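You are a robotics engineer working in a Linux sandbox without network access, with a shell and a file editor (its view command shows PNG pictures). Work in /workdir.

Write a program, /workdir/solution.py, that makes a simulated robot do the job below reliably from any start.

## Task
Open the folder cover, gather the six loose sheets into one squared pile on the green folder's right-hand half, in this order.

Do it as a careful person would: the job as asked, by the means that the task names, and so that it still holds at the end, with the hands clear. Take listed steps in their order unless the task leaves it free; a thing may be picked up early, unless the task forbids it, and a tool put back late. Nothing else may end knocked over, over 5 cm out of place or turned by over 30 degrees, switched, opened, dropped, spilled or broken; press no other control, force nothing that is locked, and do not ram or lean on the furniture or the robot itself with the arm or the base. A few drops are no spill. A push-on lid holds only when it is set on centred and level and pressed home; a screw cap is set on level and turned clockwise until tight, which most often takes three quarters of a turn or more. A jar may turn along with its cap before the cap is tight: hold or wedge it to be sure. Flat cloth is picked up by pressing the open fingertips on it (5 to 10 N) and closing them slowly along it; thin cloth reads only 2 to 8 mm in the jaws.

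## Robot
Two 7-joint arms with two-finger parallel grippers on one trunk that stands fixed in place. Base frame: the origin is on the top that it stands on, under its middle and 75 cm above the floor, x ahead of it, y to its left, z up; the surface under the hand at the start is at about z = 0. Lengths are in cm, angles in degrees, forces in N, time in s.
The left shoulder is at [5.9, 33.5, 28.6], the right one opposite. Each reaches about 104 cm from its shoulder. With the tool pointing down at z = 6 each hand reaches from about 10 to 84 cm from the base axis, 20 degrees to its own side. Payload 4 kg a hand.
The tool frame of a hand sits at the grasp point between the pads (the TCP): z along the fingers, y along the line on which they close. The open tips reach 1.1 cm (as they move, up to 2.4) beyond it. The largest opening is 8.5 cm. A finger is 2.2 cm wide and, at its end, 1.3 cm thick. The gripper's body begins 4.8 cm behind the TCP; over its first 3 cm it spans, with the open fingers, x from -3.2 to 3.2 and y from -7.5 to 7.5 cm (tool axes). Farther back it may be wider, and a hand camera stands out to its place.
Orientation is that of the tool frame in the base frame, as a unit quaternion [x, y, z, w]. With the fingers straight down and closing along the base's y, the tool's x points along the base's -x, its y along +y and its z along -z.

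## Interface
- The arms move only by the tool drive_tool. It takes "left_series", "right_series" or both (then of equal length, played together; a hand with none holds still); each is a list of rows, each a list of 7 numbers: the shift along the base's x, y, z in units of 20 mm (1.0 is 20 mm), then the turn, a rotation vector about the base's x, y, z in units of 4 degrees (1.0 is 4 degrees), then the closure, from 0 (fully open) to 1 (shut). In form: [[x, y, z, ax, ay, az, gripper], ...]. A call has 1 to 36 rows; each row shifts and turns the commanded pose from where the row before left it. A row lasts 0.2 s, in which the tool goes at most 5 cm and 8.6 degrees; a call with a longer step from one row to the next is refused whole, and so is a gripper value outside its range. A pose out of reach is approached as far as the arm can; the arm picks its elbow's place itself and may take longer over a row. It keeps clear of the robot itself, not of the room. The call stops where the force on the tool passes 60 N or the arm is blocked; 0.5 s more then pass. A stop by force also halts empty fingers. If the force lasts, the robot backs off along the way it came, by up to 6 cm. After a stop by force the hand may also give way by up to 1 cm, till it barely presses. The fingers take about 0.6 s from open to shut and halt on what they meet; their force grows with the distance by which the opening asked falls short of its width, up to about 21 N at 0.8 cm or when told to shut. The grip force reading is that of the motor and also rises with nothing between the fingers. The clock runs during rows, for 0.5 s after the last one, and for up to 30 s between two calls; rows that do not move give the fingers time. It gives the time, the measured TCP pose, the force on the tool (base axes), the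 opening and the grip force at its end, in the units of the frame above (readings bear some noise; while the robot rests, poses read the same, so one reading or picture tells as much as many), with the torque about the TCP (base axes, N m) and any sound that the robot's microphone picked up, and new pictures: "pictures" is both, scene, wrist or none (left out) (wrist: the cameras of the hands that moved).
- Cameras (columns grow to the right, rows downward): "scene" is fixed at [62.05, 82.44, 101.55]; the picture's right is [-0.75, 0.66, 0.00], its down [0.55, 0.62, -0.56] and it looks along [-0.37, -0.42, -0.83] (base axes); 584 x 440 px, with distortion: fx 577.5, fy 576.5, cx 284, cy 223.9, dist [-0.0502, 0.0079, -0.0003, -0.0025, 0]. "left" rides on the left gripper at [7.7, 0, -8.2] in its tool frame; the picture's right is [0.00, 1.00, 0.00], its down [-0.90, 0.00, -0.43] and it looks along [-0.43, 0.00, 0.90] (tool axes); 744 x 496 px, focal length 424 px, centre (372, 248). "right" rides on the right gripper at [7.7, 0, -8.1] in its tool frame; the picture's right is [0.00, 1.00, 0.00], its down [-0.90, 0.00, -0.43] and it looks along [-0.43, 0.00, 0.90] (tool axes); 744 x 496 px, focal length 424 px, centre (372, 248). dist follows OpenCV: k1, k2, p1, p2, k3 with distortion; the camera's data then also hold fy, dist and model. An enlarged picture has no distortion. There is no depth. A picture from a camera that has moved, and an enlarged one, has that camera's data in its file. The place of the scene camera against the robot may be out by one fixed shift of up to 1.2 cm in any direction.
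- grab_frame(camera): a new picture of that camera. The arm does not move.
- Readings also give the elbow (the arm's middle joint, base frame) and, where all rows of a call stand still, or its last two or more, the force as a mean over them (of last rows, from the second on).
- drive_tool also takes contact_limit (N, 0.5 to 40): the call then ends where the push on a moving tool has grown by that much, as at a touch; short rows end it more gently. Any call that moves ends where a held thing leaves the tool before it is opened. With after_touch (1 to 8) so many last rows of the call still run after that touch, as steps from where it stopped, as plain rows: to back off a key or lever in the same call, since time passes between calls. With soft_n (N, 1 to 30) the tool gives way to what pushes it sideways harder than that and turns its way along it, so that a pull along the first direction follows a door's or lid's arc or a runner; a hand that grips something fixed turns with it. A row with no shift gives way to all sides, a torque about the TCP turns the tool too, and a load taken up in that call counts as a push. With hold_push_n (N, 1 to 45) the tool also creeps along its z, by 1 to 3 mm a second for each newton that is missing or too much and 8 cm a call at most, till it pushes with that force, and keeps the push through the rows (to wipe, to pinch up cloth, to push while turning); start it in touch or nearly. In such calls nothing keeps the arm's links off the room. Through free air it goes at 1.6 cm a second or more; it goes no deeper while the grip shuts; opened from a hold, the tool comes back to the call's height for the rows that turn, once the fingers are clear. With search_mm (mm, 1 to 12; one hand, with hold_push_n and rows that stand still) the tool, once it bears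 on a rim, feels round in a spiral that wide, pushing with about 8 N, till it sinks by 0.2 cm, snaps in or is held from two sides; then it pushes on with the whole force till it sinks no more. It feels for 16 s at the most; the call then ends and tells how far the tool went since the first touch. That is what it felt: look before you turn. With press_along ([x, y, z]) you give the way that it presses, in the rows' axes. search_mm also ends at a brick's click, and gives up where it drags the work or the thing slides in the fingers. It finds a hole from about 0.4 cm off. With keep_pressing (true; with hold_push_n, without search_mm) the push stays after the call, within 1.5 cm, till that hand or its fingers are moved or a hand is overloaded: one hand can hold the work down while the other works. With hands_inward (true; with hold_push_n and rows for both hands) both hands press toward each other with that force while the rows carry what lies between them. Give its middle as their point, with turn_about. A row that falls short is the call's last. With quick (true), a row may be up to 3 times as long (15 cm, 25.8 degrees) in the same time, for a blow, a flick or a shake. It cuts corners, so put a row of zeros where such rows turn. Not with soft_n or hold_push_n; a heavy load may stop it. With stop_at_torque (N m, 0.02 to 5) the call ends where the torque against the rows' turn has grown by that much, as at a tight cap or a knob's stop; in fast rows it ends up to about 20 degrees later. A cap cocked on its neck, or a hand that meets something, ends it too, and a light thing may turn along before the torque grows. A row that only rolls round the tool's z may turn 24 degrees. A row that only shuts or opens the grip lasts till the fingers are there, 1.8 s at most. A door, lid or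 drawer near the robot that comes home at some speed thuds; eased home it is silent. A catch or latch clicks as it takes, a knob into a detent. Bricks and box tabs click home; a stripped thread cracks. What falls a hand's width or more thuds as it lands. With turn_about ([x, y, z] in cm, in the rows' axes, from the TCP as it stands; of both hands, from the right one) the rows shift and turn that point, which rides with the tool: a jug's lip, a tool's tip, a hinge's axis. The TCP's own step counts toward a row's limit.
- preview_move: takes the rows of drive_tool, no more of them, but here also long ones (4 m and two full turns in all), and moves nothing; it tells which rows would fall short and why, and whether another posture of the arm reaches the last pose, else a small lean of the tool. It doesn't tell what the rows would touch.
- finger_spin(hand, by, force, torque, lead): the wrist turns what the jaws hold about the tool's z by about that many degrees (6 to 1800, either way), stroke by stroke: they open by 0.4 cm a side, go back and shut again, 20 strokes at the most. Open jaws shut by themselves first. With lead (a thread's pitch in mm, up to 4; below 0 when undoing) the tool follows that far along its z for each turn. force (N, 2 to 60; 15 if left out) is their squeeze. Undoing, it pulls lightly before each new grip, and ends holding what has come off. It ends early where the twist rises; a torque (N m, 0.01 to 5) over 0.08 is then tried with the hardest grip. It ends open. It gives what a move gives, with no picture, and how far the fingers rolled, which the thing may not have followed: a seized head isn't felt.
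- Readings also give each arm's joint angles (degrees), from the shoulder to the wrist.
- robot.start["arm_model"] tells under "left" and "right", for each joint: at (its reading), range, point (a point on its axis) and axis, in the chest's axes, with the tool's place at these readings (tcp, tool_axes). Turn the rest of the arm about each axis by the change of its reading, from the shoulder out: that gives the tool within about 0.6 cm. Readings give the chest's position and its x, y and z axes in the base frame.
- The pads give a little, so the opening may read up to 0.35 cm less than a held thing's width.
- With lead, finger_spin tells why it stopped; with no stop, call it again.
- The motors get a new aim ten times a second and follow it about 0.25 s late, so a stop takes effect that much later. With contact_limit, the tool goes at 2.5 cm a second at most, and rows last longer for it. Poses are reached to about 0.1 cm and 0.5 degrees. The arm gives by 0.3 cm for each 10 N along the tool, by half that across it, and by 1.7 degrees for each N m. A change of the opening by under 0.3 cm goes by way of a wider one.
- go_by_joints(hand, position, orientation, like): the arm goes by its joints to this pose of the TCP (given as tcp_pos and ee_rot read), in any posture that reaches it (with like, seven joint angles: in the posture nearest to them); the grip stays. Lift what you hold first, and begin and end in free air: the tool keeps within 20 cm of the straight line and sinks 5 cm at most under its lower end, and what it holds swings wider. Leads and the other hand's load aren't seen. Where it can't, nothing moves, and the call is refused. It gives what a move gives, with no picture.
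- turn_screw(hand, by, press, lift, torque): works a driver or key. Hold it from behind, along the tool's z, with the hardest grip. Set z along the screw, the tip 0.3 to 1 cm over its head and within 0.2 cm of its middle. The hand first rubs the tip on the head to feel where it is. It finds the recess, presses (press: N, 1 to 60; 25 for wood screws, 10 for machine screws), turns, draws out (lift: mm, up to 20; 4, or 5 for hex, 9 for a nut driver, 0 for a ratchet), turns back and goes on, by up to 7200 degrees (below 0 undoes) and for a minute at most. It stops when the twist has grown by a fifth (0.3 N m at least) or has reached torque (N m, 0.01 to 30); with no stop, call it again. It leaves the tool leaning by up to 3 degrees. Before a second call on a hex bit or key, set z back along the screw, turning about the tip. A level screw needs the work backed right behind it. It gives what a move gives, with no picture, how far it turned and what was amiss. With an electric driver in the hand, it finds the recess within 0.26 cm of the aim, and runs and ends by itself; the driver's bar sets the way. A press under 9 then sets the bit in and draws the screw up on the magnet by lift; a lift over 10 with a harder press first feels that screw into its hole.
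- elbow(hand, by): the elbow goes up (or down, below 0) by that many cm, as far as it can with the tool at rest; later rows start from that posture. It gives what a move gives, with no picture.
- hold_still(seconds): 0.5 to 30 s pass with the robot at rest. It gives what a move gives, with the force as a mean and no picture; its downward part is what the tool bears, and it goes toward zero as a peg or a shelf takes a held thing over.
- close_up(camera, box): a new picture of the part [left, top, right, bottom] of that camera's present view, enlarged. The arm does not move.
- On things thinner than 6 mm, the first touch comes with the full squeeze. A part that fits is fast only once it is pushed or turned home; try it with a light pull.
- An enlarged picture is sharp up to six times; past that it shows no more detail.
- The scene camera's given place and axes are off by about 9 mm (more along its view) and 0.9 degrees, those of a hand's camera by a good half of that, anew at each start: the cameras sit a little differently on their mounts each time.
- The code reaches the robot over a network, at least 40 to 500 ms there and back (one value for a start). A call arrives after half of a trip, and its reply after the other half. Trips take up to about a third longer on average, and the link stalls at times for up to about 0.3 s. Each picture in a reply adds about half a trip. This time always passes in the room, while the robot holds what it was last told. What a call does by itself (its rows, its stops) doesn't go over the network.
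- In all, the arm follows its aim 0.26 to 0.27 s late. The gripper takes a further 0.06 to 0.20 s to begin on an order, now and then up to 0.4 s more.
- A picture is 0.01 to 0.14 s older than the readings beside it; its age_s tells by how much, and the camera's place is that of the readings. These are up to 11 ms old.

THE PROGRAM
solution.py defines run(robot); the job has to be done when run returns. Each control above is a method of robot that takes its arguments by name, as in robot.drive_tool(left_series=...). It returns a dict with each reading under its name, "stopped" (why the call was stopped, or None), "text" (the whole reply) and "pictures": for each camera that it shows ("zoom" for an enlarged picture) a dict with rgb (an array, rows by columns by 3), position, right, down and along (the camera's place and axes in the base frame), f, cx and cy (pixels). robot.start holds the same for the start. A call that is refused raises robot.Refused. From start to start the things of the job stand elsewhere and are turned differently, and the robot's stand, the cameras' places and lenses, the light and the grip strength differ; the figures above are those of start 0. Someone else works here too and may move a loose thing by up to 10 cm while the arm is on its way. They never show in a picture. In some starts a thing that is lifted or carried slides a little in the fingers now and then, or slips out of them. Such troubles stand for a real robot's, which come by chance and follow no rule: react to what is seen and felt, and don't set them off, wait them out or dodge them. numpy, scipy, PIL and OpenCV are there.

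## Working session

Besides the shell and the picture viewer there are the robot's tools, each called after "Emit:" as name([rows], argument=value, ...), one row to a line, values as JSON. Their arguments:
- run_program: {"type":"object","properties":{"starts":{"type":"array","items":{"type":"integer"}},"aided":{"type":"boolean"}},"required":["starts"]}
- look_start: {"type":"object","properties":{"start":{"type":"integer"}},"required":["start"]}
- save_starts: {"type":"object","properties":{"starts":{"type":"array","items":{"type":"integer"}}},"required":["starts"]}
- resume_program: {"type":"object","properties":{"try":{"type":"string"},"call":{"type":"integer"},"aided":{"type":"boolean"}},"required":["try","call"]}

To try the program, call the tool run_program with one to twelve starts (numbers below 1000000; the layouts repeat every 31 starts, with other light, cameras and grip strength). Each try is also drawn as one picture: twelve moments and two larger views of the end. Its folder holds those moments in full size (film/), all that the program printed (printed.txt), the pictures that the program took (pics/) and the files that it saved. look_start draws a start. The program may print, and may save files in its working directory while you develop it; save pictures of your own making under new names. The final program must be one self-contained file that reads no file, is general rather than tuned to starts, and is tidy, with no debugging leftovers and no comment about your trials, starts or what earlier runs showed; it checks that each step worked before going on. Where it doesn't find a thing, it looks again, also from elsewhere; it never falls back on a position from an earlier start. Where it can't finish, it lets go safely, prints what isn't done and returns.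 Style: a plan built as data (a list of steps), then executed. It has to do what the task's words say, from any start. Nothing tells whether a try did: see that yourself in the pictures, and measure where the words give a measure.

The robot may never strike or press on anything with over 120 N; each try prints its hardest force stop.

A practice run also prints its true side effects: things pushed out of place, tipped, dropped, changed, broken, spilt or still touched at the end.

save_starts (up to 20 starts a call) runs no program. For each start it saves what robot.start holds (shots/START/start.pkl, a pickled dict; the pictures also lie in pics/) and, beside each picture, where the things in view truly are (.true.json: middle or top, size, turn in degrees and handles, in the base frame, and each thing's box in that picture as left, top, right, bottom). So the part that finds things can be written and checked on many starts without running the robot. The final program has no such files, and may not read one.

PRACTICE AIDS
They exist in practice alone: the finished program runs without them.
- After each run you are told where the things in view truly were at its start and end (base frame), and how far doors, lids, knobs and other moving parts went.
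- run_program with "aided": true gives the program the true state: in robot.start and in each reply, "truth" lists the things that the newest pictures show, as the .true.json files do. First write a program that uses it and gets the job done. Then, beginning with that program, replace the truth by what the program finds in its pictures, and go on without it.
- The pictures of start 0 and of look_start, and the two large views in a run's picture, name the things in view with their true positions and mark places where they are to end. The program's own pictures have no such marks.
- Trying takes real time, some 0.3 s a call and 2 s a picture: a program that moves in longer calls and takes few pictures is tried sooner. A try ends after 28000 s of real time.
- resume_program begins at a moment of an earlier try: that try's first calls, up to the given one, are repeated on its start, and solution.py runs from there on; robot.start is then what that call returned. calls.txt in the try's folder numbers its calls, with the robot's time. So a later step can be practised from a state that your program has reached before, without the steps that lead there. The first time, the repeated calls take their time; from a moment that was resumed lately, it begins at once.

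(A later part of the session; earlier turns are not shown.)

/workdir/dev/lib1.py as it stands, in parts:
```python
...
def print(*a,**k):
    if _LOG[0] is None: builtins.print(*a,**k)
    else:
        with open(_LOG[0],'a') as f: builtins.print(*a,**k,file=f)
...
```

Emit:
run_program(starts=[0,31,62,27], aided=true)

```text
start 0: the program ran to its end; ended at 52 s after 35 calls; force stops 0; side effects: none; picture: runs/010_start0/film.png
truly, at the start (base frame, cm): folder cover middle [22.9, 60.3, 0.4], turned to -0.3 degrees (shut 0.0, open 180.0); sheet of paper middle [42.8, 31.5, 0.0]; sheet of paper middle [46.6, 16.7, 0.0]; sheet of paper middle [47.9, -4.7, 0.0]; sheet of paper middle [48.2, 5.4, 0.1]; sheet of paper middle [38.0, 23.5, 0.1]; sheet of paper middle [37.9, 2.8, 0.1]; green folder middle [22.3, 60.6, 0.3], turned 154.0 degrees; right monitor screen middle [42.0, -24.8, 25.2], turned to 1.6 degrees (shut 0.0, open 12.0); right monitor dimmer key middle [24.7, -21.9, 11.8], slid to -0.0 (shut 0.0, open 0.2); right monitor brighter key middle [22.5, -21.8, 11.7], slid to -0.0 (shut 0.0, open 0.2); right monitor power key middle [19.9, -21.7, 11.6], slid to -0.0 (shut 0.0, open 0.2); left monitor screen middle [63.6, 65.4, 25.3], turned to 0.0 degrees (shut 0.0, open 12.0)
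truly, at the end (base frame, cm): folder cover middle [24.7, 64.5, 0.4], turned to -0.3 degrees (shut 0.0, open 180.0); sheet of paper middle [42.8, 31.5, 0.0]; sheet of paper middle [46.6, 16.7, 0.0]; sheet of paper middle [47.9, -4.7, 0.0]; sheet of paper middle [48.2, 5.4, 0.1]; sheet of paper middle [38.0, 23.5, 0.1]; sheet of paper middle [37.9, 2.8, 0.1]; green folder middle [24.1, 64.6, 0.3], turned 175.0 degrees; right monitor screen middle [42.0, -24.8, 25.2], turned to 1.6 degrees (shut 0.0, open 12.0); right monitor dimmer key middle [24.7, -21.9, 11.8], slid to -0.0 (shut 0.0, open 0.2); right monitor brighter key middle [22.5, -21.8, 11.7], slid to -0.0 (shut 0.0, open 0.2); right monitor power key middle [19.9, -21.7, 11.6], slid to -0.0 (shut 0.0, open 0.2)
truly, parts that move: folder cover turns from 0 (shut) to 180 (open) degrees: -0.3 at the start, -0.3 to -0.3 on the way, -0.3 at the end; right monitor screen turns from 0 (shut) to 12 (open) degrees: 1.6 at the start, 1.6 to 1.6 on the way, 1.6 at the end; right monitor dimmer key slides from 0 (shut) to 2 (open) mm: -0 at the start, -0 to -0 on the way, -0 at the end; right monitor brighter key slides from 0 (shut) to 2 (open) mm: -0 at the start, -0 to -0 on the way, -0 at the end; right monitor power key slides from 0 (shut) to 2 (open) mm: -0 at the start, -0 to -0 on the way, -0 at the end; left monitor screen turns from 0 (shut) to 12 (open) degrees: 0 at the start, 0 to 0 on the way, -0 at the end; left monitor dimmer key slides from 0 (shut) to 2 (open) mm: -0 at the start, -0 to -0 on the way, -0 at the end; left monitor brighter key slides from 0 (shut) to 2 (open) mm: -0 at the start, -0 to -0 on the way, -0 at the end
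exp 0

start 31: the program ran to its end; ended at 48 s after 33 calls; force stops 0; side effects: none; picture: runs/010_start31/film.png
truly, at the start (base frame, cm): folder cover middle [22.9, 60.3, 0.4], turned to -0.3 degrees (shut 0.0, open 180.0); sheet of paper middle [42.8, 31.5, 0.0]; sheet of paper middle [46.6, 16.7, 0.0]; sheet of paper middle [47.9, -4.7, 0.0]; sheet of paper middle [48.2, 5.4, 0.1]; sheet of paper middle [38.0, 23.5, 0.1]; sheet of paper middle [37.9, 2.8, 0.1]; green folder middle [22.3, 60.6, 0.3], turned 154.0 degrees; right monitor screen middle [42.0, -24.8, 25.2], turned to 1.6 degrees (shut 0.0, open 12.0); right monitor dimmer key middle [24.7, -21.9, 11.8], slid to -0.0 (shut 0.0, open 0.2); right monitor brighter key middle [22.5, -21.8, 11.7], slid to -0.0 (shut 0.0, open 0.2); right monitor power key middle [19.9, -21.7, 11.6], slid to -0.0 (shut 0.0, open 0.2)
truly, at the end (base frame, cm): folder cover middle [24.7, 59.6, 0.4], turned to -0.3 degrees (shut 0.0, open 180.0); sheet of paper middle [42.8, 31.5, 0.0]; sheet of paper middle [46.6, 16.7, 0.0]; sheet of paper middle [47.9, -4.7, 0.0]; sheet of paper middle [48.2, 5.4, 0.1]; sheet of paper middle [38.0, 23.5, 0.1]; sheet of paper middle [37.9, 2.8, 0.1]; green folder middle [24.2, 59.8, 0.3], turned 154.0 degrees; right monitor screen middle [42.0, -24.8, 25.2], turned to 1.6 degrees (shut 0.0, open 12.0); right monitor dimmer key middle [24.7, -21.9, 11.8], slid to -0.0 (shut 0.0, open 0.2); right monitor brighter key middle [22.5, -21.8, 11.7], slid to -0.0 (shut 0.0, open 0.2); right monitor power key middle [19.9, -21.7, 11.6], slid to -0.0 (shut 0.0, open 0.2)
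truly, parts that move: folder cover turns from 0 (shut) to 180 (open) degrees: -0.3 at the start, -0.3 to -0.3 on the way, -0.3 at the end; right monitor screen turns from 0 (shut) to 12 (open) degrees: 1.6 at the start, 1.6 to 1.6 on the way, 1.6 at the end; right monitor dimmer key slides from 0 (shut) to 2 (open) mm: -0 at the start, -0 to -0 on the way, -0 at the end; right monitor brighter key slides from 0 (shut) to 2 (open) mm: -0 at the start, -0 to -0 on the way, -0 at the end; right monitor power key slides from 0 (shut) to 2 (open) mm: -0 at the start, -0 to -0 on the way, -0 at the end; folder cover turns from 0 (shut) to 180 (open) degrees: -0.3 at the start, -0.3 to -0.3 on the way, -0.3 at the end; folder cover turns from 0 (shut) to 180 (open) degrees: -0.3 at the start, -0.3 to -0.3 on the way, -0.3 at the end; folder cover turns from 0 (shut) to 180 (open) degrees: -0.3 at the start, -0.3 to -0.3 on the way, -0.3 at the end
exp 1

start 62: the program ran to its end; ended at 46 s after 33 calls; force stops 0; side effects: none; picture: runs/010_start62/film.png
truly, at the start (base frame, cm): folder cover middle [22.9, 60.3, 0.4], turned to -0.3 degrees (shut 0.0, open 180.0); sheet of paper middle [42.8, 31.5, 0.0]; sheet of paper middle [46.6, 16.7, 0.0]; sheet of paper middle [47.9, -4.7, 0.0]; sheet of paper middle [48.2, 5.4, 0.1]; sheet of paper middle [38.0, 23.5, 0.1]; sheet of paper middle [37.9, 2.8, 0.1]; green folder middle [22.3, 60.6, 0.3], turned 154.0 degrees; right monitor screen middle [42.0, -24.8, 25.2], turned to 1.6 degrees (shut 0.0, open 12.0); right monitor dimmer key middle [24.7, -21.9, 11.8], slid to -0.0 (shut 0.0, open 0.2); right monitor brighter key middle [22.5, -21.8, 11.7], slid to -0.0 (shut 0.0, open 0.2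)
truly, at the end (base frame, cm): folder cover middle [24.2, 60.1, 0.4], turned to -0.3 degrees (shut 0.0, open 180.0); sheet of paper middle [42.8, 31.5, 0.0]; sheet of paper middle [46.6, 16.7, 0.0]; sheet of paper middle [47.9, -4.7, 0.0]; sheet of paper middle [48.2, 5.4, 0.1]; sheet of paper middle [38.0, 23.5, 0.1]; sheet of paper middle [37.9, 2.8, 0.1]; green folder middle [23.7, 60.3, 0.3], turned 156.0 degrees; right monitor screen middle [42.0, -24.8, 25.2], turned to 1.6 degrees (shut 0.0, open 12.0); right monitor dimmer key middle [24.7, -21.9, 11.8], slid to -0.0 (shut 0.0, open 0.2); right monitor brighter key middle [22.5, -21.8, 11.7], slid to -0.0 (shut 0.0, open 0.2); right monitor power key middle [19.9, -21.7, 11.6], slid to -0.0 (shut 0.0, open 0.2)
truly, parts that move: folder cover turns from 0 (shut) to 180 (open) degrees: -0.3 at the start, -0.3 to -0.3 on the way, -0.3 at the end; right monitor screen turns from 0 (shut) to 12 (open) degrees: 1.6 at the start, 1.6 to 1.6 on the way, 1.6 at the end; right monitor dimmer key slides from 0 (shut) to 2 (open) mm: -0 at the start, -0 to -0 on the way, -0 at the end; right monitor brighter key slides from 0 (shut) to 2 (open) mm: -0 at the start, -0 to -0 on the way, -0 at the end; right monitor power key slides from 0 (shut) to 2 (open) mm: -0 at the start, -0 to -0 on the way, -0 at the end; folder cover turns from 0 (shut) to 180 (open) degrees: -0.3 at the start, -0.3 to -0.3 on the way, -0.3 at the end; folder cover turns from 0 (shut) to 180 (open) degrees: -0.3 at the start, -0.3 to -0.3 on the way, -0.3 at the end; folder cover turns from 0 (shut) to 180 (open) degrees: -0.3 at the start, -0.3 to -0.3 on the way, -0.3 at the end
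exp 2

start 27: the program ran to its end; ended at 34 s after 24 calls; force stops 0; side effects: none; picture: runs/010_start27/film.png
truly, at the start (base frame, cm): folder cover middle [32.6, 42.4, 0.4], turned to -0.3 degrees (shut 0.0, open 180.0); sheet of paper middle [42.8, 11.5, 0.0]; sheet of paper middle [46.6, -3.3, 0.0]; sheet of paper middle [47.9, -24.7, 0.0]; sheet of paper middle [48.2, -14.6, 0.1]; sheet of paper middle [38.0, 3.5, 0.1]; sheet of paper middle [37.9, -17.2, 0.1]; green folder middle [32.6, 41.8, 0.3], turned -82.0 degrees; left monitor screen middle [63.5, 45.4, 25.3], turned to 0.0 degrees (shut 0.0, open 12.0); left monitor tilt joint middle [66.5, 45.6, 26.2], turned to 1.7 degrees (shut -5.0, open 22.0); left monitor height slide middle [69.2, 46.1, 26.3], slid to 4.82 (shut 0.0, open 10.0)
truly, at the end (base frame, cm): folder cover middle [32.6, 42.4, 0.4], turned to -0.3 degrees (shut 0.0, open 180.0); sheet of paper middle [39.9, -3.5, 0.0]; sheet of paper middle [43.4, -4.3, 0.1]; sheet of paper middle [45.4, -5.0, 0.1]; sheet of paper middle [45.3, -4.0, 0.2]; sheet of paper middle [34.3, -3.1, 0.2]; sheet of paper middle [34.5, -5.5, 0.2]; green folder middle [32.6, 41.8, 0.3], turned -82.0 degrees; paper clip middle [45.3, -41.2, 1.2], turned 177.0 degrees; keypad dot key middle [70.1, -10.6, 4.1], slid to -0.0 (shut 0.0, open 0.3); keypad enter key middle [71.0, -12.5, 3.9], slid to -0.0 (shut 0.0, open 0.3); keypad zero key middle [70.1, -7.8, 4.1], slid to -0.0 (shut 0.0, open 0.3); space key middle [70.1, 16.1, 4.1], slid to -0.0 (shut 0.0, open 0.3); keypad three key middle [71.9, -10.6, 3.6], slid to -0.0 (shut 0.0, open 0.3); left mouse right button middle [64.0, 27.6, 2.2], slid to -0.0 (shut 0.0,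 open 0.1); left mouse wheel middle [65.0, 26.3, 1.9], turned to 0.0 degrees (shut 0.0, open 360.0)
truly, parts that move: folder cover turns from 0 (shut) to 180 (open) degrees: -0.3 at the start, -0.3 to -0.3 on the way, -0.3 at the end; left monitor screen turns from 0 (shut) to 12 (open) degrees: 0 at the start, 0 to 0 on the way, 0 at the end; left monitor tilt joint turns from -5 (shut) to 22 (open) degrees: 1.7 at the start, 1.7 to 1.7 on the way, 1.7 at the end; left monitor height slide slides from 0 (shut) to 100 (open) mm: 48.2 at the start, 48.2 to 48.2 on the way, 48.2 at the end; left monitor dimmer key slides from 0 (shut) to 2 (open) mm: -0 at the start, -0 to -0 on the way, -0 at the end; left monitor brighter key slides from 0 (shut) to 2 (open) mm: -0 at the start, -0 to -0 on the way, -0 at the end; left mouse right button slides from 0 (shut) to 1 (open) mm: -0 at the start, -0 to -0 on the way, -0 at the end; left mouse wheel turns from 0 (shut) to 360 (open) degrees: 0 at the start, 0 to 0 on the way, 0 at the end
```

```bash
cd /workdir; ls; ls dev; ls runs | tail -20; cat dev/lib1.py
```

```text
dev
pics
runs
shots
solution.py
start0
counter
lg.sh
lib0.py
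lib1.py
log0.txt
log1.txt
log2.txt
log3.txt
log4.txt
log9.txt
m0.png
m1.png
mont.py
plan.py
tab.py
v.png
v2.png
004_start0
005_start0
006_start0
007_start0
007_start31
007_start62
007_start93
008_start0
008_start124
008_start31
008_start62
008_start93
009_start0
009_start31
009_start62
009_start93
010_start0
010_start27
010_start31
010_start62
import numpy as np, cv2, time, pickle, os, fcntl
from scipy.spatial.transform import Rotation as Rot
SH={'left':np.array([6.0,33.0]),'right':np.array([6.0,-33.0])}
def U(a): a=np.radians(a); return np.array([np.cos(a),np.sin(a)])
def ang(v): return float(np.degrees(np.arctan2(v[1],v[0])))
def down(yaw=0.0, lean=0.0, roll=0.0):
    return Rot.from_euler('z',yaw,degrees=True)*Rot.from_quat([0,1,0,0])*Rot.from_euler('y',lean,degrees=True)*Rot.from_euler('x',roll,degrees=True)
def unwrap(h,p,yaw):
    az=ang(np.asarray(p[:2])-SH[h]); return az-180+((yaw-az)%360-180)
def ticket():
    with open('/workdir/dev/counter','r+') as f:
        fcntl.flock(f,fcntl.LOCK_EX); n=int(f.read() or 0); f.seek(0); f.write(str(n+1)); f.truncate()
    return n
class Bot:
    """keeps the commanded pose [x,y,z,yaw,lean,roll,grip]"""
    def __init__(s,robot):
        s.r=robot; s.last=robot.start; s.c={}; s.truth=robot.start.get('truth')
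        for h in SH:
            p=s.pos(h); e=(s.rot(h)*Rot.from_quat([0,1,0,0]).inv()).as_euler('ZYX',degrees=True)
            s.c[h]=np.array([*p,unwrap(h,p,e[0]),e[1],-e[2],0.0])
    def pos(s,h): return np.array(s.last[h+'_tcp_pos'],float)
    def rot(s,h): return Rot.from_quat(s.last[h+'_ee_rot'])
    def force(s,h): return np.array(s.last.get(h+'_mean force',s.last[h+'_contact_force']),float)
    def show(s,h,tag=''):
        l=s.last
        print(tag,h[0],'t',l['time_s'],'p',l[h+'_tcp_pos'],'cmd',np.round(s.c[h],2).tolist(),'F',s.force(h).tolist(),'open',l[h+'_opening'],'gf',l[h+'_grasp_force'],'el',l[h+'_elbow'],'stop',(l['stopped'] or '')[:60],'wall %.0f'%(time.time()%10000))
    def rows(s,h,way,step=4.0,turn=8.0,sync=True):
        c=s.c[h].copy(); out=[]
        p,r=(s.pos(h),s.rot(h)) if sync else (c[:3],down(*c[3:6]))
        for w in way:
            w=dict(w); d=c.copy()
            if 'p' in w: d[:len(w['p'])]=w['p']
            if 'd' in w: d[:3]+=w['d']
            for k,i in (('z',2),('yaw',3),('lean',4),('roll',5),('g',6)):
                if k in w: d[i]=w[k]
            if 'yaw' in w and not w.get('raw'): d[3]=unwrap(h,d,d[3])
            n=max(w.get('n',1),int(np.ceil(max(np.linalg.norm(d[:3]-c[:3])/step,np.linalg.norm(d[3:6]-c[3:6])/turn))))
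            for i in range(n):
                e=c+(d-c)*(i+1)/n; r2=down(*e[3:6])
                out.append([*((e[:3]-p)/2),*((r2*r.inv()).as_rotvec(degrees=True)/4),min(1,max(0,e[6]))]); p,r=e[:3],r2
            c=d
        s.c[h]=c
        return [[float(x) for x in o] for o in out]
    def play(s,h,rows,**kw):
        for i in range(0,len(rows),36):
            s.last=s.r.drive_tool(**{h+'_series':rows[i:i+36]},**kw)
            if s.last['stopped']: break
        if s.last['stopped'] or 'hold_push_n' in kw: s.c[h][:3]=s.pos(h)
        return s.last
    def path(s,h,way,step=4.0,turn=8.0,sync=True,**kw): return s.play(h,s.rows(h,way,step,turn,sync),**kw)
    def go(s,h,**w): return s.path(h,[w])
    def touch(s,h,z,lim=2,n=6): return s.path(h,[dict(z=z,n=n)],contact_limit=lim)
    def pic(s,cam):
        o=s.r.grab_frame(camera=cam); s.truth=o.get('truth'); return o['pictures'][cam]
def proj(p,P):
    d=np.asarray(P,float)-p['position']; z=d@p['along']
    return np.stack([p['cx']+p['f']*(d@p['right'])/z, p['cy']+p['f']*(d@p['down'])/z],-1)
def zoom_at(robot,cam,p,P,k=6):
    H,W=p['rgb'].shape[:2]
    u,v=proj(p,P); w,h=W/k/2,H/k/2
    u=np.clip(u,w,W-w); v=np.clip(v,h,H-h)
    return robot.close_up(camera=cam,box=[int(u-w),int(v-h),int(u+w),int(v+h)])['pictures']['zoom']
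def sheetpose(t):
    c=np.array(t['corners'])[:,:2]; e=[c[1]-c[0]+c[2]-c[3],c[2]-c[1]+c[3]-c[0]]; l=sorted(np.linalg.norm(x)/2 for x in e); e=max(e,key=np.linalg.norm)
    return c.mean(0),(ang(e)+90)%180-90,l
def sheets(tr,tag=''):
    o=[]
    for t in tr or []:
        if t['name']=='sheet of paper':
            c,a,l=sheetpose(t); o.append('(%.2f %.2f a%.1f %.1fx%.1f z%.1f)'%(*c,a,*l,t['top_z']))
    print('   ',tag,' '.join(o))
def folder(tr,tag=''):
    o=[]
    for t in tr or []:
        if t['name']=='folder cover': o+=['cover',t['now'],t['pivot'],t['handles']]
        if t['name']=='green folder': o+=['base',t['centre'],t['yaw'],t['tilt']]
    print('   ',tag,*o)
def tipz(g): return np.interp(g,[0,.25,.5,.75,1],[1.05,1.78,2.22,2.42,2.42])
import builtins
_LOG=[None]
def print(*a,**k):
    if _LOG[0] is None: builtins.print(*a,**k)
    else:
        with open(_LOG[0],'a') as f: builtins.print(*a,**k,file=f)
def begin():
    k=ticket(); builtins.print('exp',k); _LOG[0]='/workdir/dev/log%d.txt'%k; open(_LOG[0],'w').close(); return k
def gap(g): return float(np.interp(g,[0,.25,.5,.75,1],[8.53,6.51,4.39,2.24,0.0]))
def toe(P,na,tilt,g,side=1,**k):
    """waypoint that puts the inner tip edge of the outer finger at P; na = outward direction (deg)"""
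    yaw=na-90*side; R=down(yaw,0,tilt*side)
    return dict(p=np.asarray(P,float)-R.apply([0,side*gap(g)/2,tipz(g)]),yaw=yaw,roll=tilt*side,lean=0,g=g,**k)
def park(b): b.go('right',p=[25,-10,52])
_path=Bot.path
def _p2(s,h,way,step=4.0,turn=8.0,sync=None,**kw):
    if sync is None: sync=getattr(s,'dirty',{}).get(h,False)
    o=_path(s,h,way,step,turn,sync,**kw)
    if not hasattr(s,'dirty'): s.dirty={}
    s.dirty[h]=bool(o['stopped']) or 'hold_push_n' in kw
    return o
Bot.path=_p2
def drag(b,h,p,yaw,d,f=3):
    b.go(h,p=[*p,6],yaw=yaw,g=0,roll=0,lean=0); b.go(h,z=1.8); b.touch(h,0.5,n=3)
    b.path(h,[dict(n=1),dict(d=[*d,0],n=max(3,int(np.linalg.norm(d))))],hold_push_n=f); b.go(h,z=5)
def _p3(s,h,way,step=4.0,turn=8.0,sync=None,**kw):
    o=_p2(s,h,way,step,turn,sync,**kw)
    e=np.linalg.norm(s.pos(h)-s.c[h][:3]); r=np.degrees((s.rot(h)*down(*s.c[h][3:6]).inv()).magnitude())
    if not s.dirty[h] and (e>0.7 or r>3):
        print('SHORT',h,round(e,1),round(r,1),s.pos(h),s.c[h].round(1),[l for l in o['text'].split('\n') if ': [' not in l and 'opening' not in l and 'grasp' not in l and 'time_s' not in l]); s.dirty[h]=True
    return o
Bot.path=_p3
def fence(b,h,p,na,dist,f=2,yawflip=False,speed=1.0):
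    """open fingers side by side at p, push along -na by dist"""
    b.go(h,p=[*p,5],yaw=na+(180 if yawflip else 0),g=0,roll=0,lean=0); b.go(h,z=1.7); b.touch(h,0.5,n=3)
    b.path(h,[dict(n=1),dict(d=[*(-U(na)*dist),0],n=max(3,int(dist/speed)))],hold_push_n=f); b.show(h,'fence'); b.go(h,d=[*(U(na)*0.5),0.3]); b.go(h,z=5)
def allcorners(tr): return np.array([t['corners'] for t in tr if t['name']=='sheet of paper'])
def both(b,wl,wr,**kw):
    d=getattr(b,'dirty',{})
    L=b.rows('left',wl,sync=d.get('left',False)); R=b.rows('right',wr,sync=d.get('right',False))
    while len(L)<len(R): L.append([0]*6+[L[-1][6]])
    while len(R)<len(L): R.append([0]*6+[R[-1][6]])
    for i in range(0,len(L),36):
        b.last=b.r.drive_tool(left_series=L[i:i+36],right_series=R[i:i+36],**kw)
        if b.last['stopped']: break
    b.dirty={h:bool(b.last['stopped']) or 'hold_push_n' in kw for h in SH}
    for h in SH:
        if b.dirty[h]: b.c[h][:3]=b.pos(h)
def T(tr,name): return [t for t in tr if t['name']==name][0]
def cover_of(tr):
    c=T(tr,'folder cover'); p=np.array(c['pivot'][:2]); a=np.array(c['axis'][:2]); a/=np.linalg.norm(a); f=T(tr,'green folder'); n=U(f['yaw'])
    return p,np.array([n[1],-n[0]]),n,c['now']
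```

```bash
cd /workdir; cat solution.py; cat dev/lg.sh; for k in 0 1 2; do echo == $k; dev/lg.sh $k | cut -c1-260 | head -70; done
```

```text
exec(open('/workdir/dev/lib1.py').read())
def cover(b,robot,trials):
    h='left'; park(b)
    for (tilt,dz,slope,along) in trials:
        b.pic('scene'); p,a,n,now=cover_of(b.truth); E=p+n*24.25+a*along; na=ang(n)
        b.path(h,[toe([*(E+n*1.0),6],na,tilt,0)]); b.path(h,[toe([*(E+n*1.0),1],na,tilt,0)]); b.touch(h,b.c[h][2]-1.5,lim=1.5)
        b.go(h,d=[0,0,dz]); P0=b.pos(h)+b.rot(h).apply([0,8.53/2,1.05])
        b.path(h,[dict(d=[*(-n*1.3),0],n=8),dict(d=[*(-n*slope*1.0),1.0],n=8),dict(d=[*(-n*slope*0.5),1.0],n=6)]); b.pic(h); print(tilt,dz,slope,'toe',P0.round(2),b.force(h)); folder(b.truth)
        b.go(h,d=[*(n*2),3])
def movefolder(b,robot):
    h='left'
    b.go(h,p=[22.3,60.6,8],yaw=-60); b.go(h,z=2.2); b.touch(h,0.5)
    b.path(h,[dict(n=1),dict(d=[12,4,0],n=10),dict(n=3)],hold_push_n=5); b.show(h); b.go(h,z=10); b.pic(h); folder(b.truth)
    for k in range(3):
        p,a,n,now=cover_of(b.truth); E=p-n*2.5+a*13
        b.go(h,p=[*E,5],yaw=ang(n),g=1); b.go(h,z=3); b.touch(h,2); b.go(h,d=[0,0,0.1]); b.path(h,[dict(d=[*(n*8),0],n=8)]); b.go(h,z=10); b.pic(h); folder(b.truth)
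    # height of the ear
    p,a,n,now=cover_of(b.truth)
    for off in (6,1.2):
        E=p+n*(24.2-off)-a*(15.4-off)
        b.go(h,p=[*E,5],yaw=ang(n)+45,g=1); b.go(h,z=3.8); b.touch(h,2,lim=1,n=12); b.show(h,'ear %s'%off); b.go(h,z=6)
def squeeze(b,robot):
    L,R='left','right'; sh=lambda t:(b.pic('scene'),sheets(b.truth,t))
    b.go(L,p=[35,35,30],yaw=-90)
    b.go(R,p=[42,-20,25],yaw=-90); drag(b,R,[46,-31],-97,[-1,3.5]); sh('dragged')
    both(b,[dict(p=[42,25,5],yaw=-90)],[dict(p=[43,-34.2,5],yaw=-90)])
    b.go(L,z=1.7); b.touch(L,0.5,n=3); b.go(R,z=1.7); b.touch(R,0.5,n=3)
    for dl,dr in ((-6,6),(-5,5),(-4,4),(-2.9,2.9)):
        both(b,[dict(n=1),dict(d=[0,dl,0],n=10)],[dict(n=1),dict(d=[0,dr,0],n=10)],hold_push_n=3); b.show(L); b.show(R); sh('squeezed')
    both(b,[dict(d=[0,1,0.5]),dict(z=20)],[dict(d=[0,-1,0.5]),dict(z=20)]); sh('end'); b.pic(L)
def run(robot):
    b=Bot(robot); x=T(b.truth,'green folder')['centre'][0]
    if abs(x-32.6)<0.1: _LOG[0]='/workdir/dev/log9.txt'; open(_LOG[0],'w'); return squeeze(b,robot)
    k=begin()
    if k==0: movefolder(b,robot)
    if k==1: cover(b,robot,[(10,0.03,1,0),(10,0.12,1,0),(18,0.03,1,0),(18,0.03,0.4,0)])
    if k==2: cover(b,robot,[(25,0.03,1,0),(2,0.2,1,0),(35,0.1,0.7,-14.3),(25,0.3,0.7,-14.3)])
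#!/bin/bash
# compact log view: keeps only the last sheet of each truth line
sed -E 's/ el \[[^]]*\]//; s/ wall [0-9]+//; s/stopped in row ([0-9]+).*/row\1/; s/(\([^)]*\) )+(\([^)]*\))$/\2/; s/ cmd \[[^]]*\]//' /workdir/dev/log$1.txt
== 0
 l t 9.7 p [34.25, 64.56, 1.51] F [-1.56, -0.57, 5.31] open 8.56 gf 0.3 stop 
     cover -0.3 [45.0, 59.1, 0.3] [[23.4, 69.8, 0.4]] base [34.0, 64.5, 0.3] 154.0 0
SHORT left 0.8 1.0 [52.38 70.23  4.87] [ 5.29e+01  6.97e+01  5.00e+00 -2.06e+02 -1.00e-01 -1.00e-01  1.00e+00] []
     cover -0.3 [44.7, 59.3, 0.3] [[22.9, 69.5, 0.4]] base [33.7, 64.5, 0.3] 155.0 0
     cover -0.3 [40.6, 61.7, 0.3] [[17.3, 68.1, 0.4]] base [28.7, 65.0, 0.3] 165.0 0
     cover -0.3 [36.3, 63.4, 0.3] [[12.3, 65.7, 0.4]] base [24.1, 64.6, 0.3] 175.0 0
ear 6 l t 46.0 p [17.37, 55.54, 2.81] F [-0.2, -0.3, -0.3] open 0.01 gf 11.5 stop row9
SHORT left 4.1 0.1 [15.23 53.88  5.7 ] [ 1.21e+01  5.13e+01  5.00e+00 -1.40e+02 -1.00e-01 -1.00e-01  1.00e+00] ['left hand out of reach, approached as far as the arm can: row 1 (row 1: joint 4 at its end (1 is at the shoulder); short by 0.4 cm and 0.0 degrees)
SHORT left 4.3 0.2 [15.02 53.94  5.65] [ 1.21e+01  5.13e+01  3.80e+00 -1.40e+02 -1.00e-01 -1.00e-01  1.00e+00] ['left hand out of reach, approached as far as the arm can: row 1 (row 1: joint 4 at its end (1 is at the shoulder); short by 4.5 cm and 0.0 degrees)
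SHORT left 5.2 0.2 [14.93 53.73  5.63] [ 1.21e+01  5.13e+01  2.00e+00 -1.40e+02 -1.00e-01 -1.00e-01  1.00e+00] ['left hand out of reach, approached as far as the arm can: row 1 (row 1: joint 4 at its end (1 is at the shoulder); short by 4.2 cm and 0.0 degrees)
ear 1.2 l t 50.9 p [14.93, 53.73, 5.63] F [0.7, -0.3, -0.2] open 0.01 gf 16.1 stop 
SHORT left 3.7 0.2 [14.93 53.61  5.61] [ 1.21e+01  5.13e+01  6.00e+00 -1.40e+02 -1.00e-01 -1.00e-01  1.00e+00] ['left hand out of reach, approached as far as the arm can: row 1 (row 1: joint 4 at its end (1 is at the shoulder); short by 3.6 cm and 0.0 degrees)
== 1
10 0.03 1 toe [10.69 66.35  0.25] [ 0.4 -0.4  0.5]
     cover -0.3 [33.9, 54.9, 0.3] [[12.3, 65.6, 0.4]] base [22.9, 60.4, 0.3] 154.0 0
10 0.12 1 toe [11.04 65.97  0.27] [-0.4 -0.5 -0.4]
     cover -0.3 [34.3, 54.8, 0.3] [[12.7, 65.5, 0.4]] base [23.3, 60.2, 0.3] 154.0 0
18 0.03 1 toe [11.6  66.08  0.44] [0.1 0.6 1. ]
     cover -0.3 [34.8, 54.6, 0.3] [[13.1, 65.3, 0.4]] base [23.7, 60.0, 0.3] 154.0 0
18 0.03 0.4 toe [12.27 65.51  0.38] [-0.7  0.7 -0.2]
     cover -0.3 [35.2, 54.5, 0.3] [[13.6, 65.1, 0.4]] base [24.2, 59.8, 0.3] 154.0 0
== 2
25 0.03 1 toe [10.57 66.21  0.38] [-0.1  0.  -0.1]
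     cover -0.3 [33.7, 55.0, 0.3] [[12.1, 65.7, 0.4]] base [22.7, 60.5, 0.3] 154.0 0
2 0.2 1 toe [11.03 66.31  0.41] [-0.1 -0.3  1.5]
     cover -0.3 [33.8, 55.0, 0.3] [[12.2, 65.7, 0.4]] base [22.8, 60.4, 0.3] 154.0 0
35 0.1 0.7 toe [ 4.73 53.24  0.62] [ 0.2 -0.2  0. ]
     cover -0.3 [34.3, 55.1, 0.3] [[12.5, 65.4, 0.4]] base [23.2, 60.4, 0.3] 155.0 0
25 0.3 0.7 toe [ 5.49 52.77  0.7 ] [ 0.5 -0.2 -0.5]
     cover -0.3 [34.8, 55.3, 0.3] [[12.9, 65.2, 0.4]] base [23.7, 60.3, 0.3] 156.0 0
```

View /workdir/start0/pics/000_scene.png

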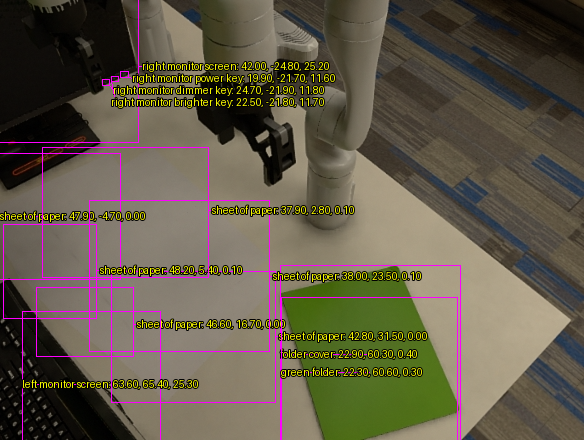

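```bash
cd /workdir; cut -c1-330 dev/log9.txt; cat start0/pics/000_scene.true.json 2>/dev/null | head -c 3000; ls shots/0 shots/0/pics; ls runs/010_start31/pics runs/010_start0/pics
```

```text
    dragged (42.65 12.70 a8.9 21.0x29.7 z0.1) (46.27 -2.12 a11.3 21.0x29.7 z0.1) (47.03 -21.33 a-7.4 21.0x29.7 z0.1) (47.70 -12.88 a1.8 21.0x29.7 z0.1) (37.75 4.75 a1.4 21.0x29.6 z0.2) (37.35 -15.35 a1.7 21.0x29.7 z0.2)
 l t 22.6 p [42.19, 18.76, 1.13] cmd [42.19, 18.76, 1.13, -90.0, 0.0, 0.11, 0.0] F [-1.1, 0.3, 3.7] open 8.53 gf 0.4 el [32.34, 26.22, 60.88] stop  wall 5845
 r t 22.6 p [42.9, -27.75, 1.1] cmd [42.9, -27.75, 1.1, -90.0, 0.0, 0.0, 0.0] F [-0.4, -0.4, 1.6] open 8.51 gf 0.1 el [31.64, -26.59, 61.39] stop  wall 5845
    squeezed (41.67 7.17 a3.8 21.0x29.7 z0.1) (45.00 -0.20 a14.2 21.0x29.7 z0.1) (46.17 -16.05 a-3.1 20.9x29.7 z0.1) (46.57 -8.97 a5.9 21.0x29.7 z0.2) (36.17 6.38 a3.8 21.0x29.7 z0.2) (36.45 -12.15 a5.8 21.0x29.8 z0.2)
 l t 25.6 p [42.21, 13.82, 1.24] cmd [42.21, 13.82, 1.24, -90.0, 0.0, 0.11, 0.0] F [0.3, -0.4, 3.7] open 8.53 gf 0.3 el [31.74, 23.13, 60.14] stop  wall 5866
 r t 25.6 p [42.71, -22.97, 1.11] cmd [42.71, -22.97, 1.11, -90.0, 0.0, 0.0, 0.0] F [-0.1, -2.7, 4.1] open 8.51 gf 0.3 el [30.92, -23.25, 61.11] stop  wall 5866
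    squeezed (41.40 2.30 a2.5 20.9x29.7 z0.1) (44.50 -2.30 a14.4 21.1x29.7 z0.1) (45.55 -11.30 a0.0 21.0x29.7 z0.1) (45.78 -6.15 a10.1 21.0x29.7 z0.2) (35.40 2.10 a-0.4 21.0x29.7 z0.3) (35.75 -11.35 a11.9 21.0x29.6 z0.3)
 l t 28.6 p [42.09, 9.78, 1.29] cmd [42.09, 9.78, 1.29, -90.0, 0.0, 0.11, 0.0] F [0.2, 0.4, 2.8] open 8.53 gf 0.2 el [31.48, 20.48, 59.63] stop  wall 5885
 r t 28.6 p [42.73, -18.91, 1.03] cmd [42.73, -18.91, 1.03, -90.0, 0.0, 0.0, 0.0] F [-0.7, -1.9, 3.9] open 8.51 gf 0.6 el [30.05, -20.48, 60.58] stop  wall 5885
    squeezed (40.62 -1.25 a-1.4 21.0x29.7 z0.1) (43.85 -4.12 a12.9 21.0x29.8 z0.1) (45.63 -7.20 a0.0 21.0x29.6 z0.2) (45.78 -2.25 a10.1 21.0x29.7 z0.2) (34.85 -1.30 a-2.7 21.0x29.7 z0.2) (35.25 -7.45 a14.8 21.0x29.7 z0.4)
 l t 31.7 p [42.06, 6.94, 1.2] cmd [42.06, 6.94, 1.2, -90.0, 0.0, 0.11, 0.0] F [0.4, 2.1, 3.1] open 8.53 gf 0.2 el [31.17, 18.51, 59.14] stop  wall 5909
 r t 31.7 p [42.9, -16.1, 1.04] cmd [42.9, -16.1, 1.04, -90.0, 0.0, 0.0, 0.0] F [0.1, -1.8, 4.0] open 8.51 gf 0.4 el [29.46, -18.57, 60.41] stop  wall 5909
    squeezed (39.98 -3.60 a-5.2 21.0x29.7 z0.5) (43.55 -4.22 a9.2 20.7x29.0 z2.2) (45.43 -5.18 a0.1 20.5x29.5 z2.7) (45.42 -3.85 a7.0 20.6x29.4 z2.9) (34.47 -3.32 a-5.5 20.5x29.5 z3.3) (34.77 -6.05 a17.2 20.9x29.4 z3.4)
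    end (39.95 -3.50 a-5.2 21.0x29.7 z0.1) (43.40 -4.28 a10.0 21.0x29.7 z0.4) (45.35 -4.95 a0.6 21.0x29.7 z0.3) (45.25 -3.97 a7.1 21.0x29.7 z0.4) (34.30 -3.05 a-5.4 21.0x29.7 z0.7) (34.50 -5.50 a18.3 21.0x29.7 z0.6)
shots/0:
pics
start.pkl

shots/0/pics:
000_left.json
000_left.png
000_left.true.json
000_right.json
000_right.png
000_right.true.json
000_scene.json
000_scene.png
000_scene.true.json
runs/010_start0/pics:
000_left.json
000_left.png
000_right.json
000_right.png
000_scene.json
000_scene.png
007_left.json
007_left.png
016_left.json
016_left.png
024_left.json
024_left.png
033_left.json
033_left.png

runs/010_start31/pics:
000_left.json
000_left.png
000_right.json
000_right.png
000_scene.json
000_scene.png
002_scene.json
002_scene.png
010_left.json
010_left.png
012_scene.json
012_scene.png
019_left.json
019_left.png
021_scene.json
021_scene.png
028_left.json
028_left.png
030_scene.json
030_scene.png
037_left.json
037_left.png
```

```bash
cd /workdir; python3 - <<'E'
import json
d=json.load(open('shots/0/pics/000_scene.true.json'))
for t in (d if isinstance(d,list) else d['things']): print(json.dumps(t)[:520])
E
cat runs/010_start31/printed.txt | head -30; cat dev/tab.py; cat dev/mont.py
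```

```text
{"name": "folder cover", "centre": [22.9, 60.3, 0.4], "handles": [[11.7, 65.8, 0.4]], "moves": "turns", "axis": [0.44, 0.9, 0.0], "pivot": [33.3, 55.2, 0.3], "now": -0.3, "shut_open": [0.0, 180.0], "box": [280, 265, 460, 449]}
{"name": "sheet of paper", "centre": [42.8, 31.5, 0.0], "corners": [[59.2, 23.6, 0.0], [55.7, 44.3, 0.0], [26.4, 39.4, 0.0], [29.9, 18.7, 0.0]], "top_z": 0.1, "box": [111, 271, 275, 402]}
{"name": "sheet of paper", "centre": [46.6, 16.7, 0.0], "corners": [[63.3, 9.5, 0.0], [58.9, 30.0, 0.0], [29.9, 23.9, 0.1], [34.3, 3.3, 0.0]], "top_z": 0.1, "box": [36, 287, 133, 356]}
{"name": "sheet of paper", "centre": [47.9, -4.7, 0.0], "corners": [[63.9, 3.9, 0.0], [34.4, 7.5, 0.1], [31.9, -13.3, 0.1], [61.4, -16.9, 0.0]], "top_z": 0.1, "box": [-13, 153, 120, 279]}
{"name": "sheet of paper", "centre": [48.2, 5.4, 0.1], "corners": [[63.5, -4.5, 0.1], [62.6, 16.5, 0.1], [32.9, 15.2, 0.1], [33.8, -5.7, 0.1]], "top_z": 0.1, "box": [3, 224, 96, 318]}
{"name": "sheet of paper", "centre": [38.0, 23.5, 0.1], "corners": [[53.2, 13.5, 0.2], [52.5, 34.5, 0.1], [22.8, 33.5, 0.0], [23.5, 12.5, 0.0]], "top_z": 0.2, "box": [89, 200, 269, 351]}
{"name": "sheet of paper", "centre": [37.9, 2.8, 0.1], "corners": [[53.2, -7.0, 0.1], [52.3, 13.9, 0.2], [22.6, 12.6, 0.0], [23.5, -8.3, 0.0]], "top_z": 0.2, "box": [42, 147, 208, 277]}
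{"name": "green folder", "centre": [22.3, 60.6, 0.3], "size": [24.5, 30.8, 0.5], "yaw": 154.0, "tilt": 0, "foot_top_z": [0.0, 0.5], "box": [281, 297, 457, 450]}
{"name": "right monitor screen", "centre": [42.0, -24.8, 25.2], "handles": [[68.2, -25.4, 26.9], [15.9, -22.3, 25.4]], "moves": "turns", "axis": [-0.06, -1.0, 0.0], "pivot": [42.0, -24.9, 26.2], "now": 1.6, "shut_open": [0.0, 12.0], "box": [-23, -9, 138, 142]}
{"name": "right monitor dimmer key", "centre": [24.7, -21.9, 11.8], "handles": [[24.7, -21.8, 11.8]], "moves": "slides", "axis": [-0.06, -1.0, 0.0], "now": -0.0, "shut_open": [0.0, 0.2], "box": [102, 79, 109, 85]}
{"name": "right monitor brighter key", "centre": [22.5, -21.8, 11.7], "handles": [[22.5, -21.7, 11.7]], "moves": "slides", "axis": [-0.06, -1.0, 0.0], "now": -0.0, "shut_open": [0.0, 0.2], "box": [111, 76, 118, 81]}
{"name": "right monitor power key", "centre": [19.9, -21.7, 11.6], "handles": [[19.9, -21.5, 11.6]], "moves": "slides", "axis": [-0.06, -1.0, 0.0], "now": -0.0, "shut_open": [0.0, 0.2], "box": [120, 71, 128, 77]}
{"name": "left monitor screen", "centre": [63.6, 65.4, 25.3], "handles": [[61.2, 90.0, 26.4], [64.0, 40.7, 26.4]], "moves": "turns", "axis": [1.0, 0.06, -0.03], "pivot": [63.7, 65.4, 26.3], "now": 0.0, "shut_open": [0.0, 12.0], "box": [22, 311, 160, 457]}
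exp 1
import json,pickle,numpy as np
def truth(s):
    out={}
    for c in ('scene','left','right'):
        d=json.load(open(f'shots/{s}/pics/000_{c}.true.json'))
        for t in d['things']:
            out[(t['name'],tuple(t['centre']))]=t
    return list(out.values())
if __name__=='__main__':
  for s in range(31):
    d=pickle.load(open(f'shots/{s}/start.pkl','rb'))
    print('==',s,'L',d['left_tcp_pos'],'R',d['right_tcp_pos'],'scene',d['pictures']['scene']['position'],d['pictures']['scene']['f'],d['pictures']['left']['f'],d['pictures']['left']['rgb'].shape)
    for t in truth(s):
        if t['name']=='sheet of paper':
            c=np.array(t['corners']); e=[c[1]-c[0],c[2]-c[1]]; e=max(e,key=np.linalg.norm)
            print('   sheet',t['centre'],round((np.degrees(np.arctan2(e[1],e[0]))+90)%180-90,1),t['top_z'])
        elif 'folder' in t['name']: print('  ',{k:v for k,v in t.items() if k not in('box','moves','shut_open')})
        elif 'key' not in t['name'] and 'joint' not in t['name'] and 'slide' not in t['name']: print('  ',t['name'],t['centre'])
import sys
from PIL import Image, ImageDraw
def mont(files,out,cols=2,w=744,gain=1.0):
    ims=[Image.open(f).convert('RGB') for f in files]
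    h=int(w*ims[0].height/ims[0].width)
    rows=(len(ims)+cols-1)//cols
    M=Image.new('RGB',(w*cols,h*rows))
    for i,im in enumerate(ims):
        s=min(w/im.width,h/im.height)
        im=im.resize((int(im.width*s),int(im.height*s)),Image.LANCZOS).point(lambda v:min(255,int(v*gain)))
        ImageDraw.Draw(im).text((3,3),files[i].split('/')[-1],fill=(255,255,0))
        M.paste(im,((i%cols)*w,(i//cols)*h))
    M.save(out)
if __name__=='__main__':
    mont(sys.argv[4:],'/workdir/dev/v.png',int(sys.argv[1]),int(sys.argv[2]),float(sys.argv[3]))
```

```bash
cd /workdir; python3 dev/mont.py 2 744 1.3 runs/010_start31/pics/010_left.png runs/010_start31/pics/028_left.png runs/010_start62/pics/028_left.png runs/010_start62/pics/037_left.png
```

```text
(no output)
```

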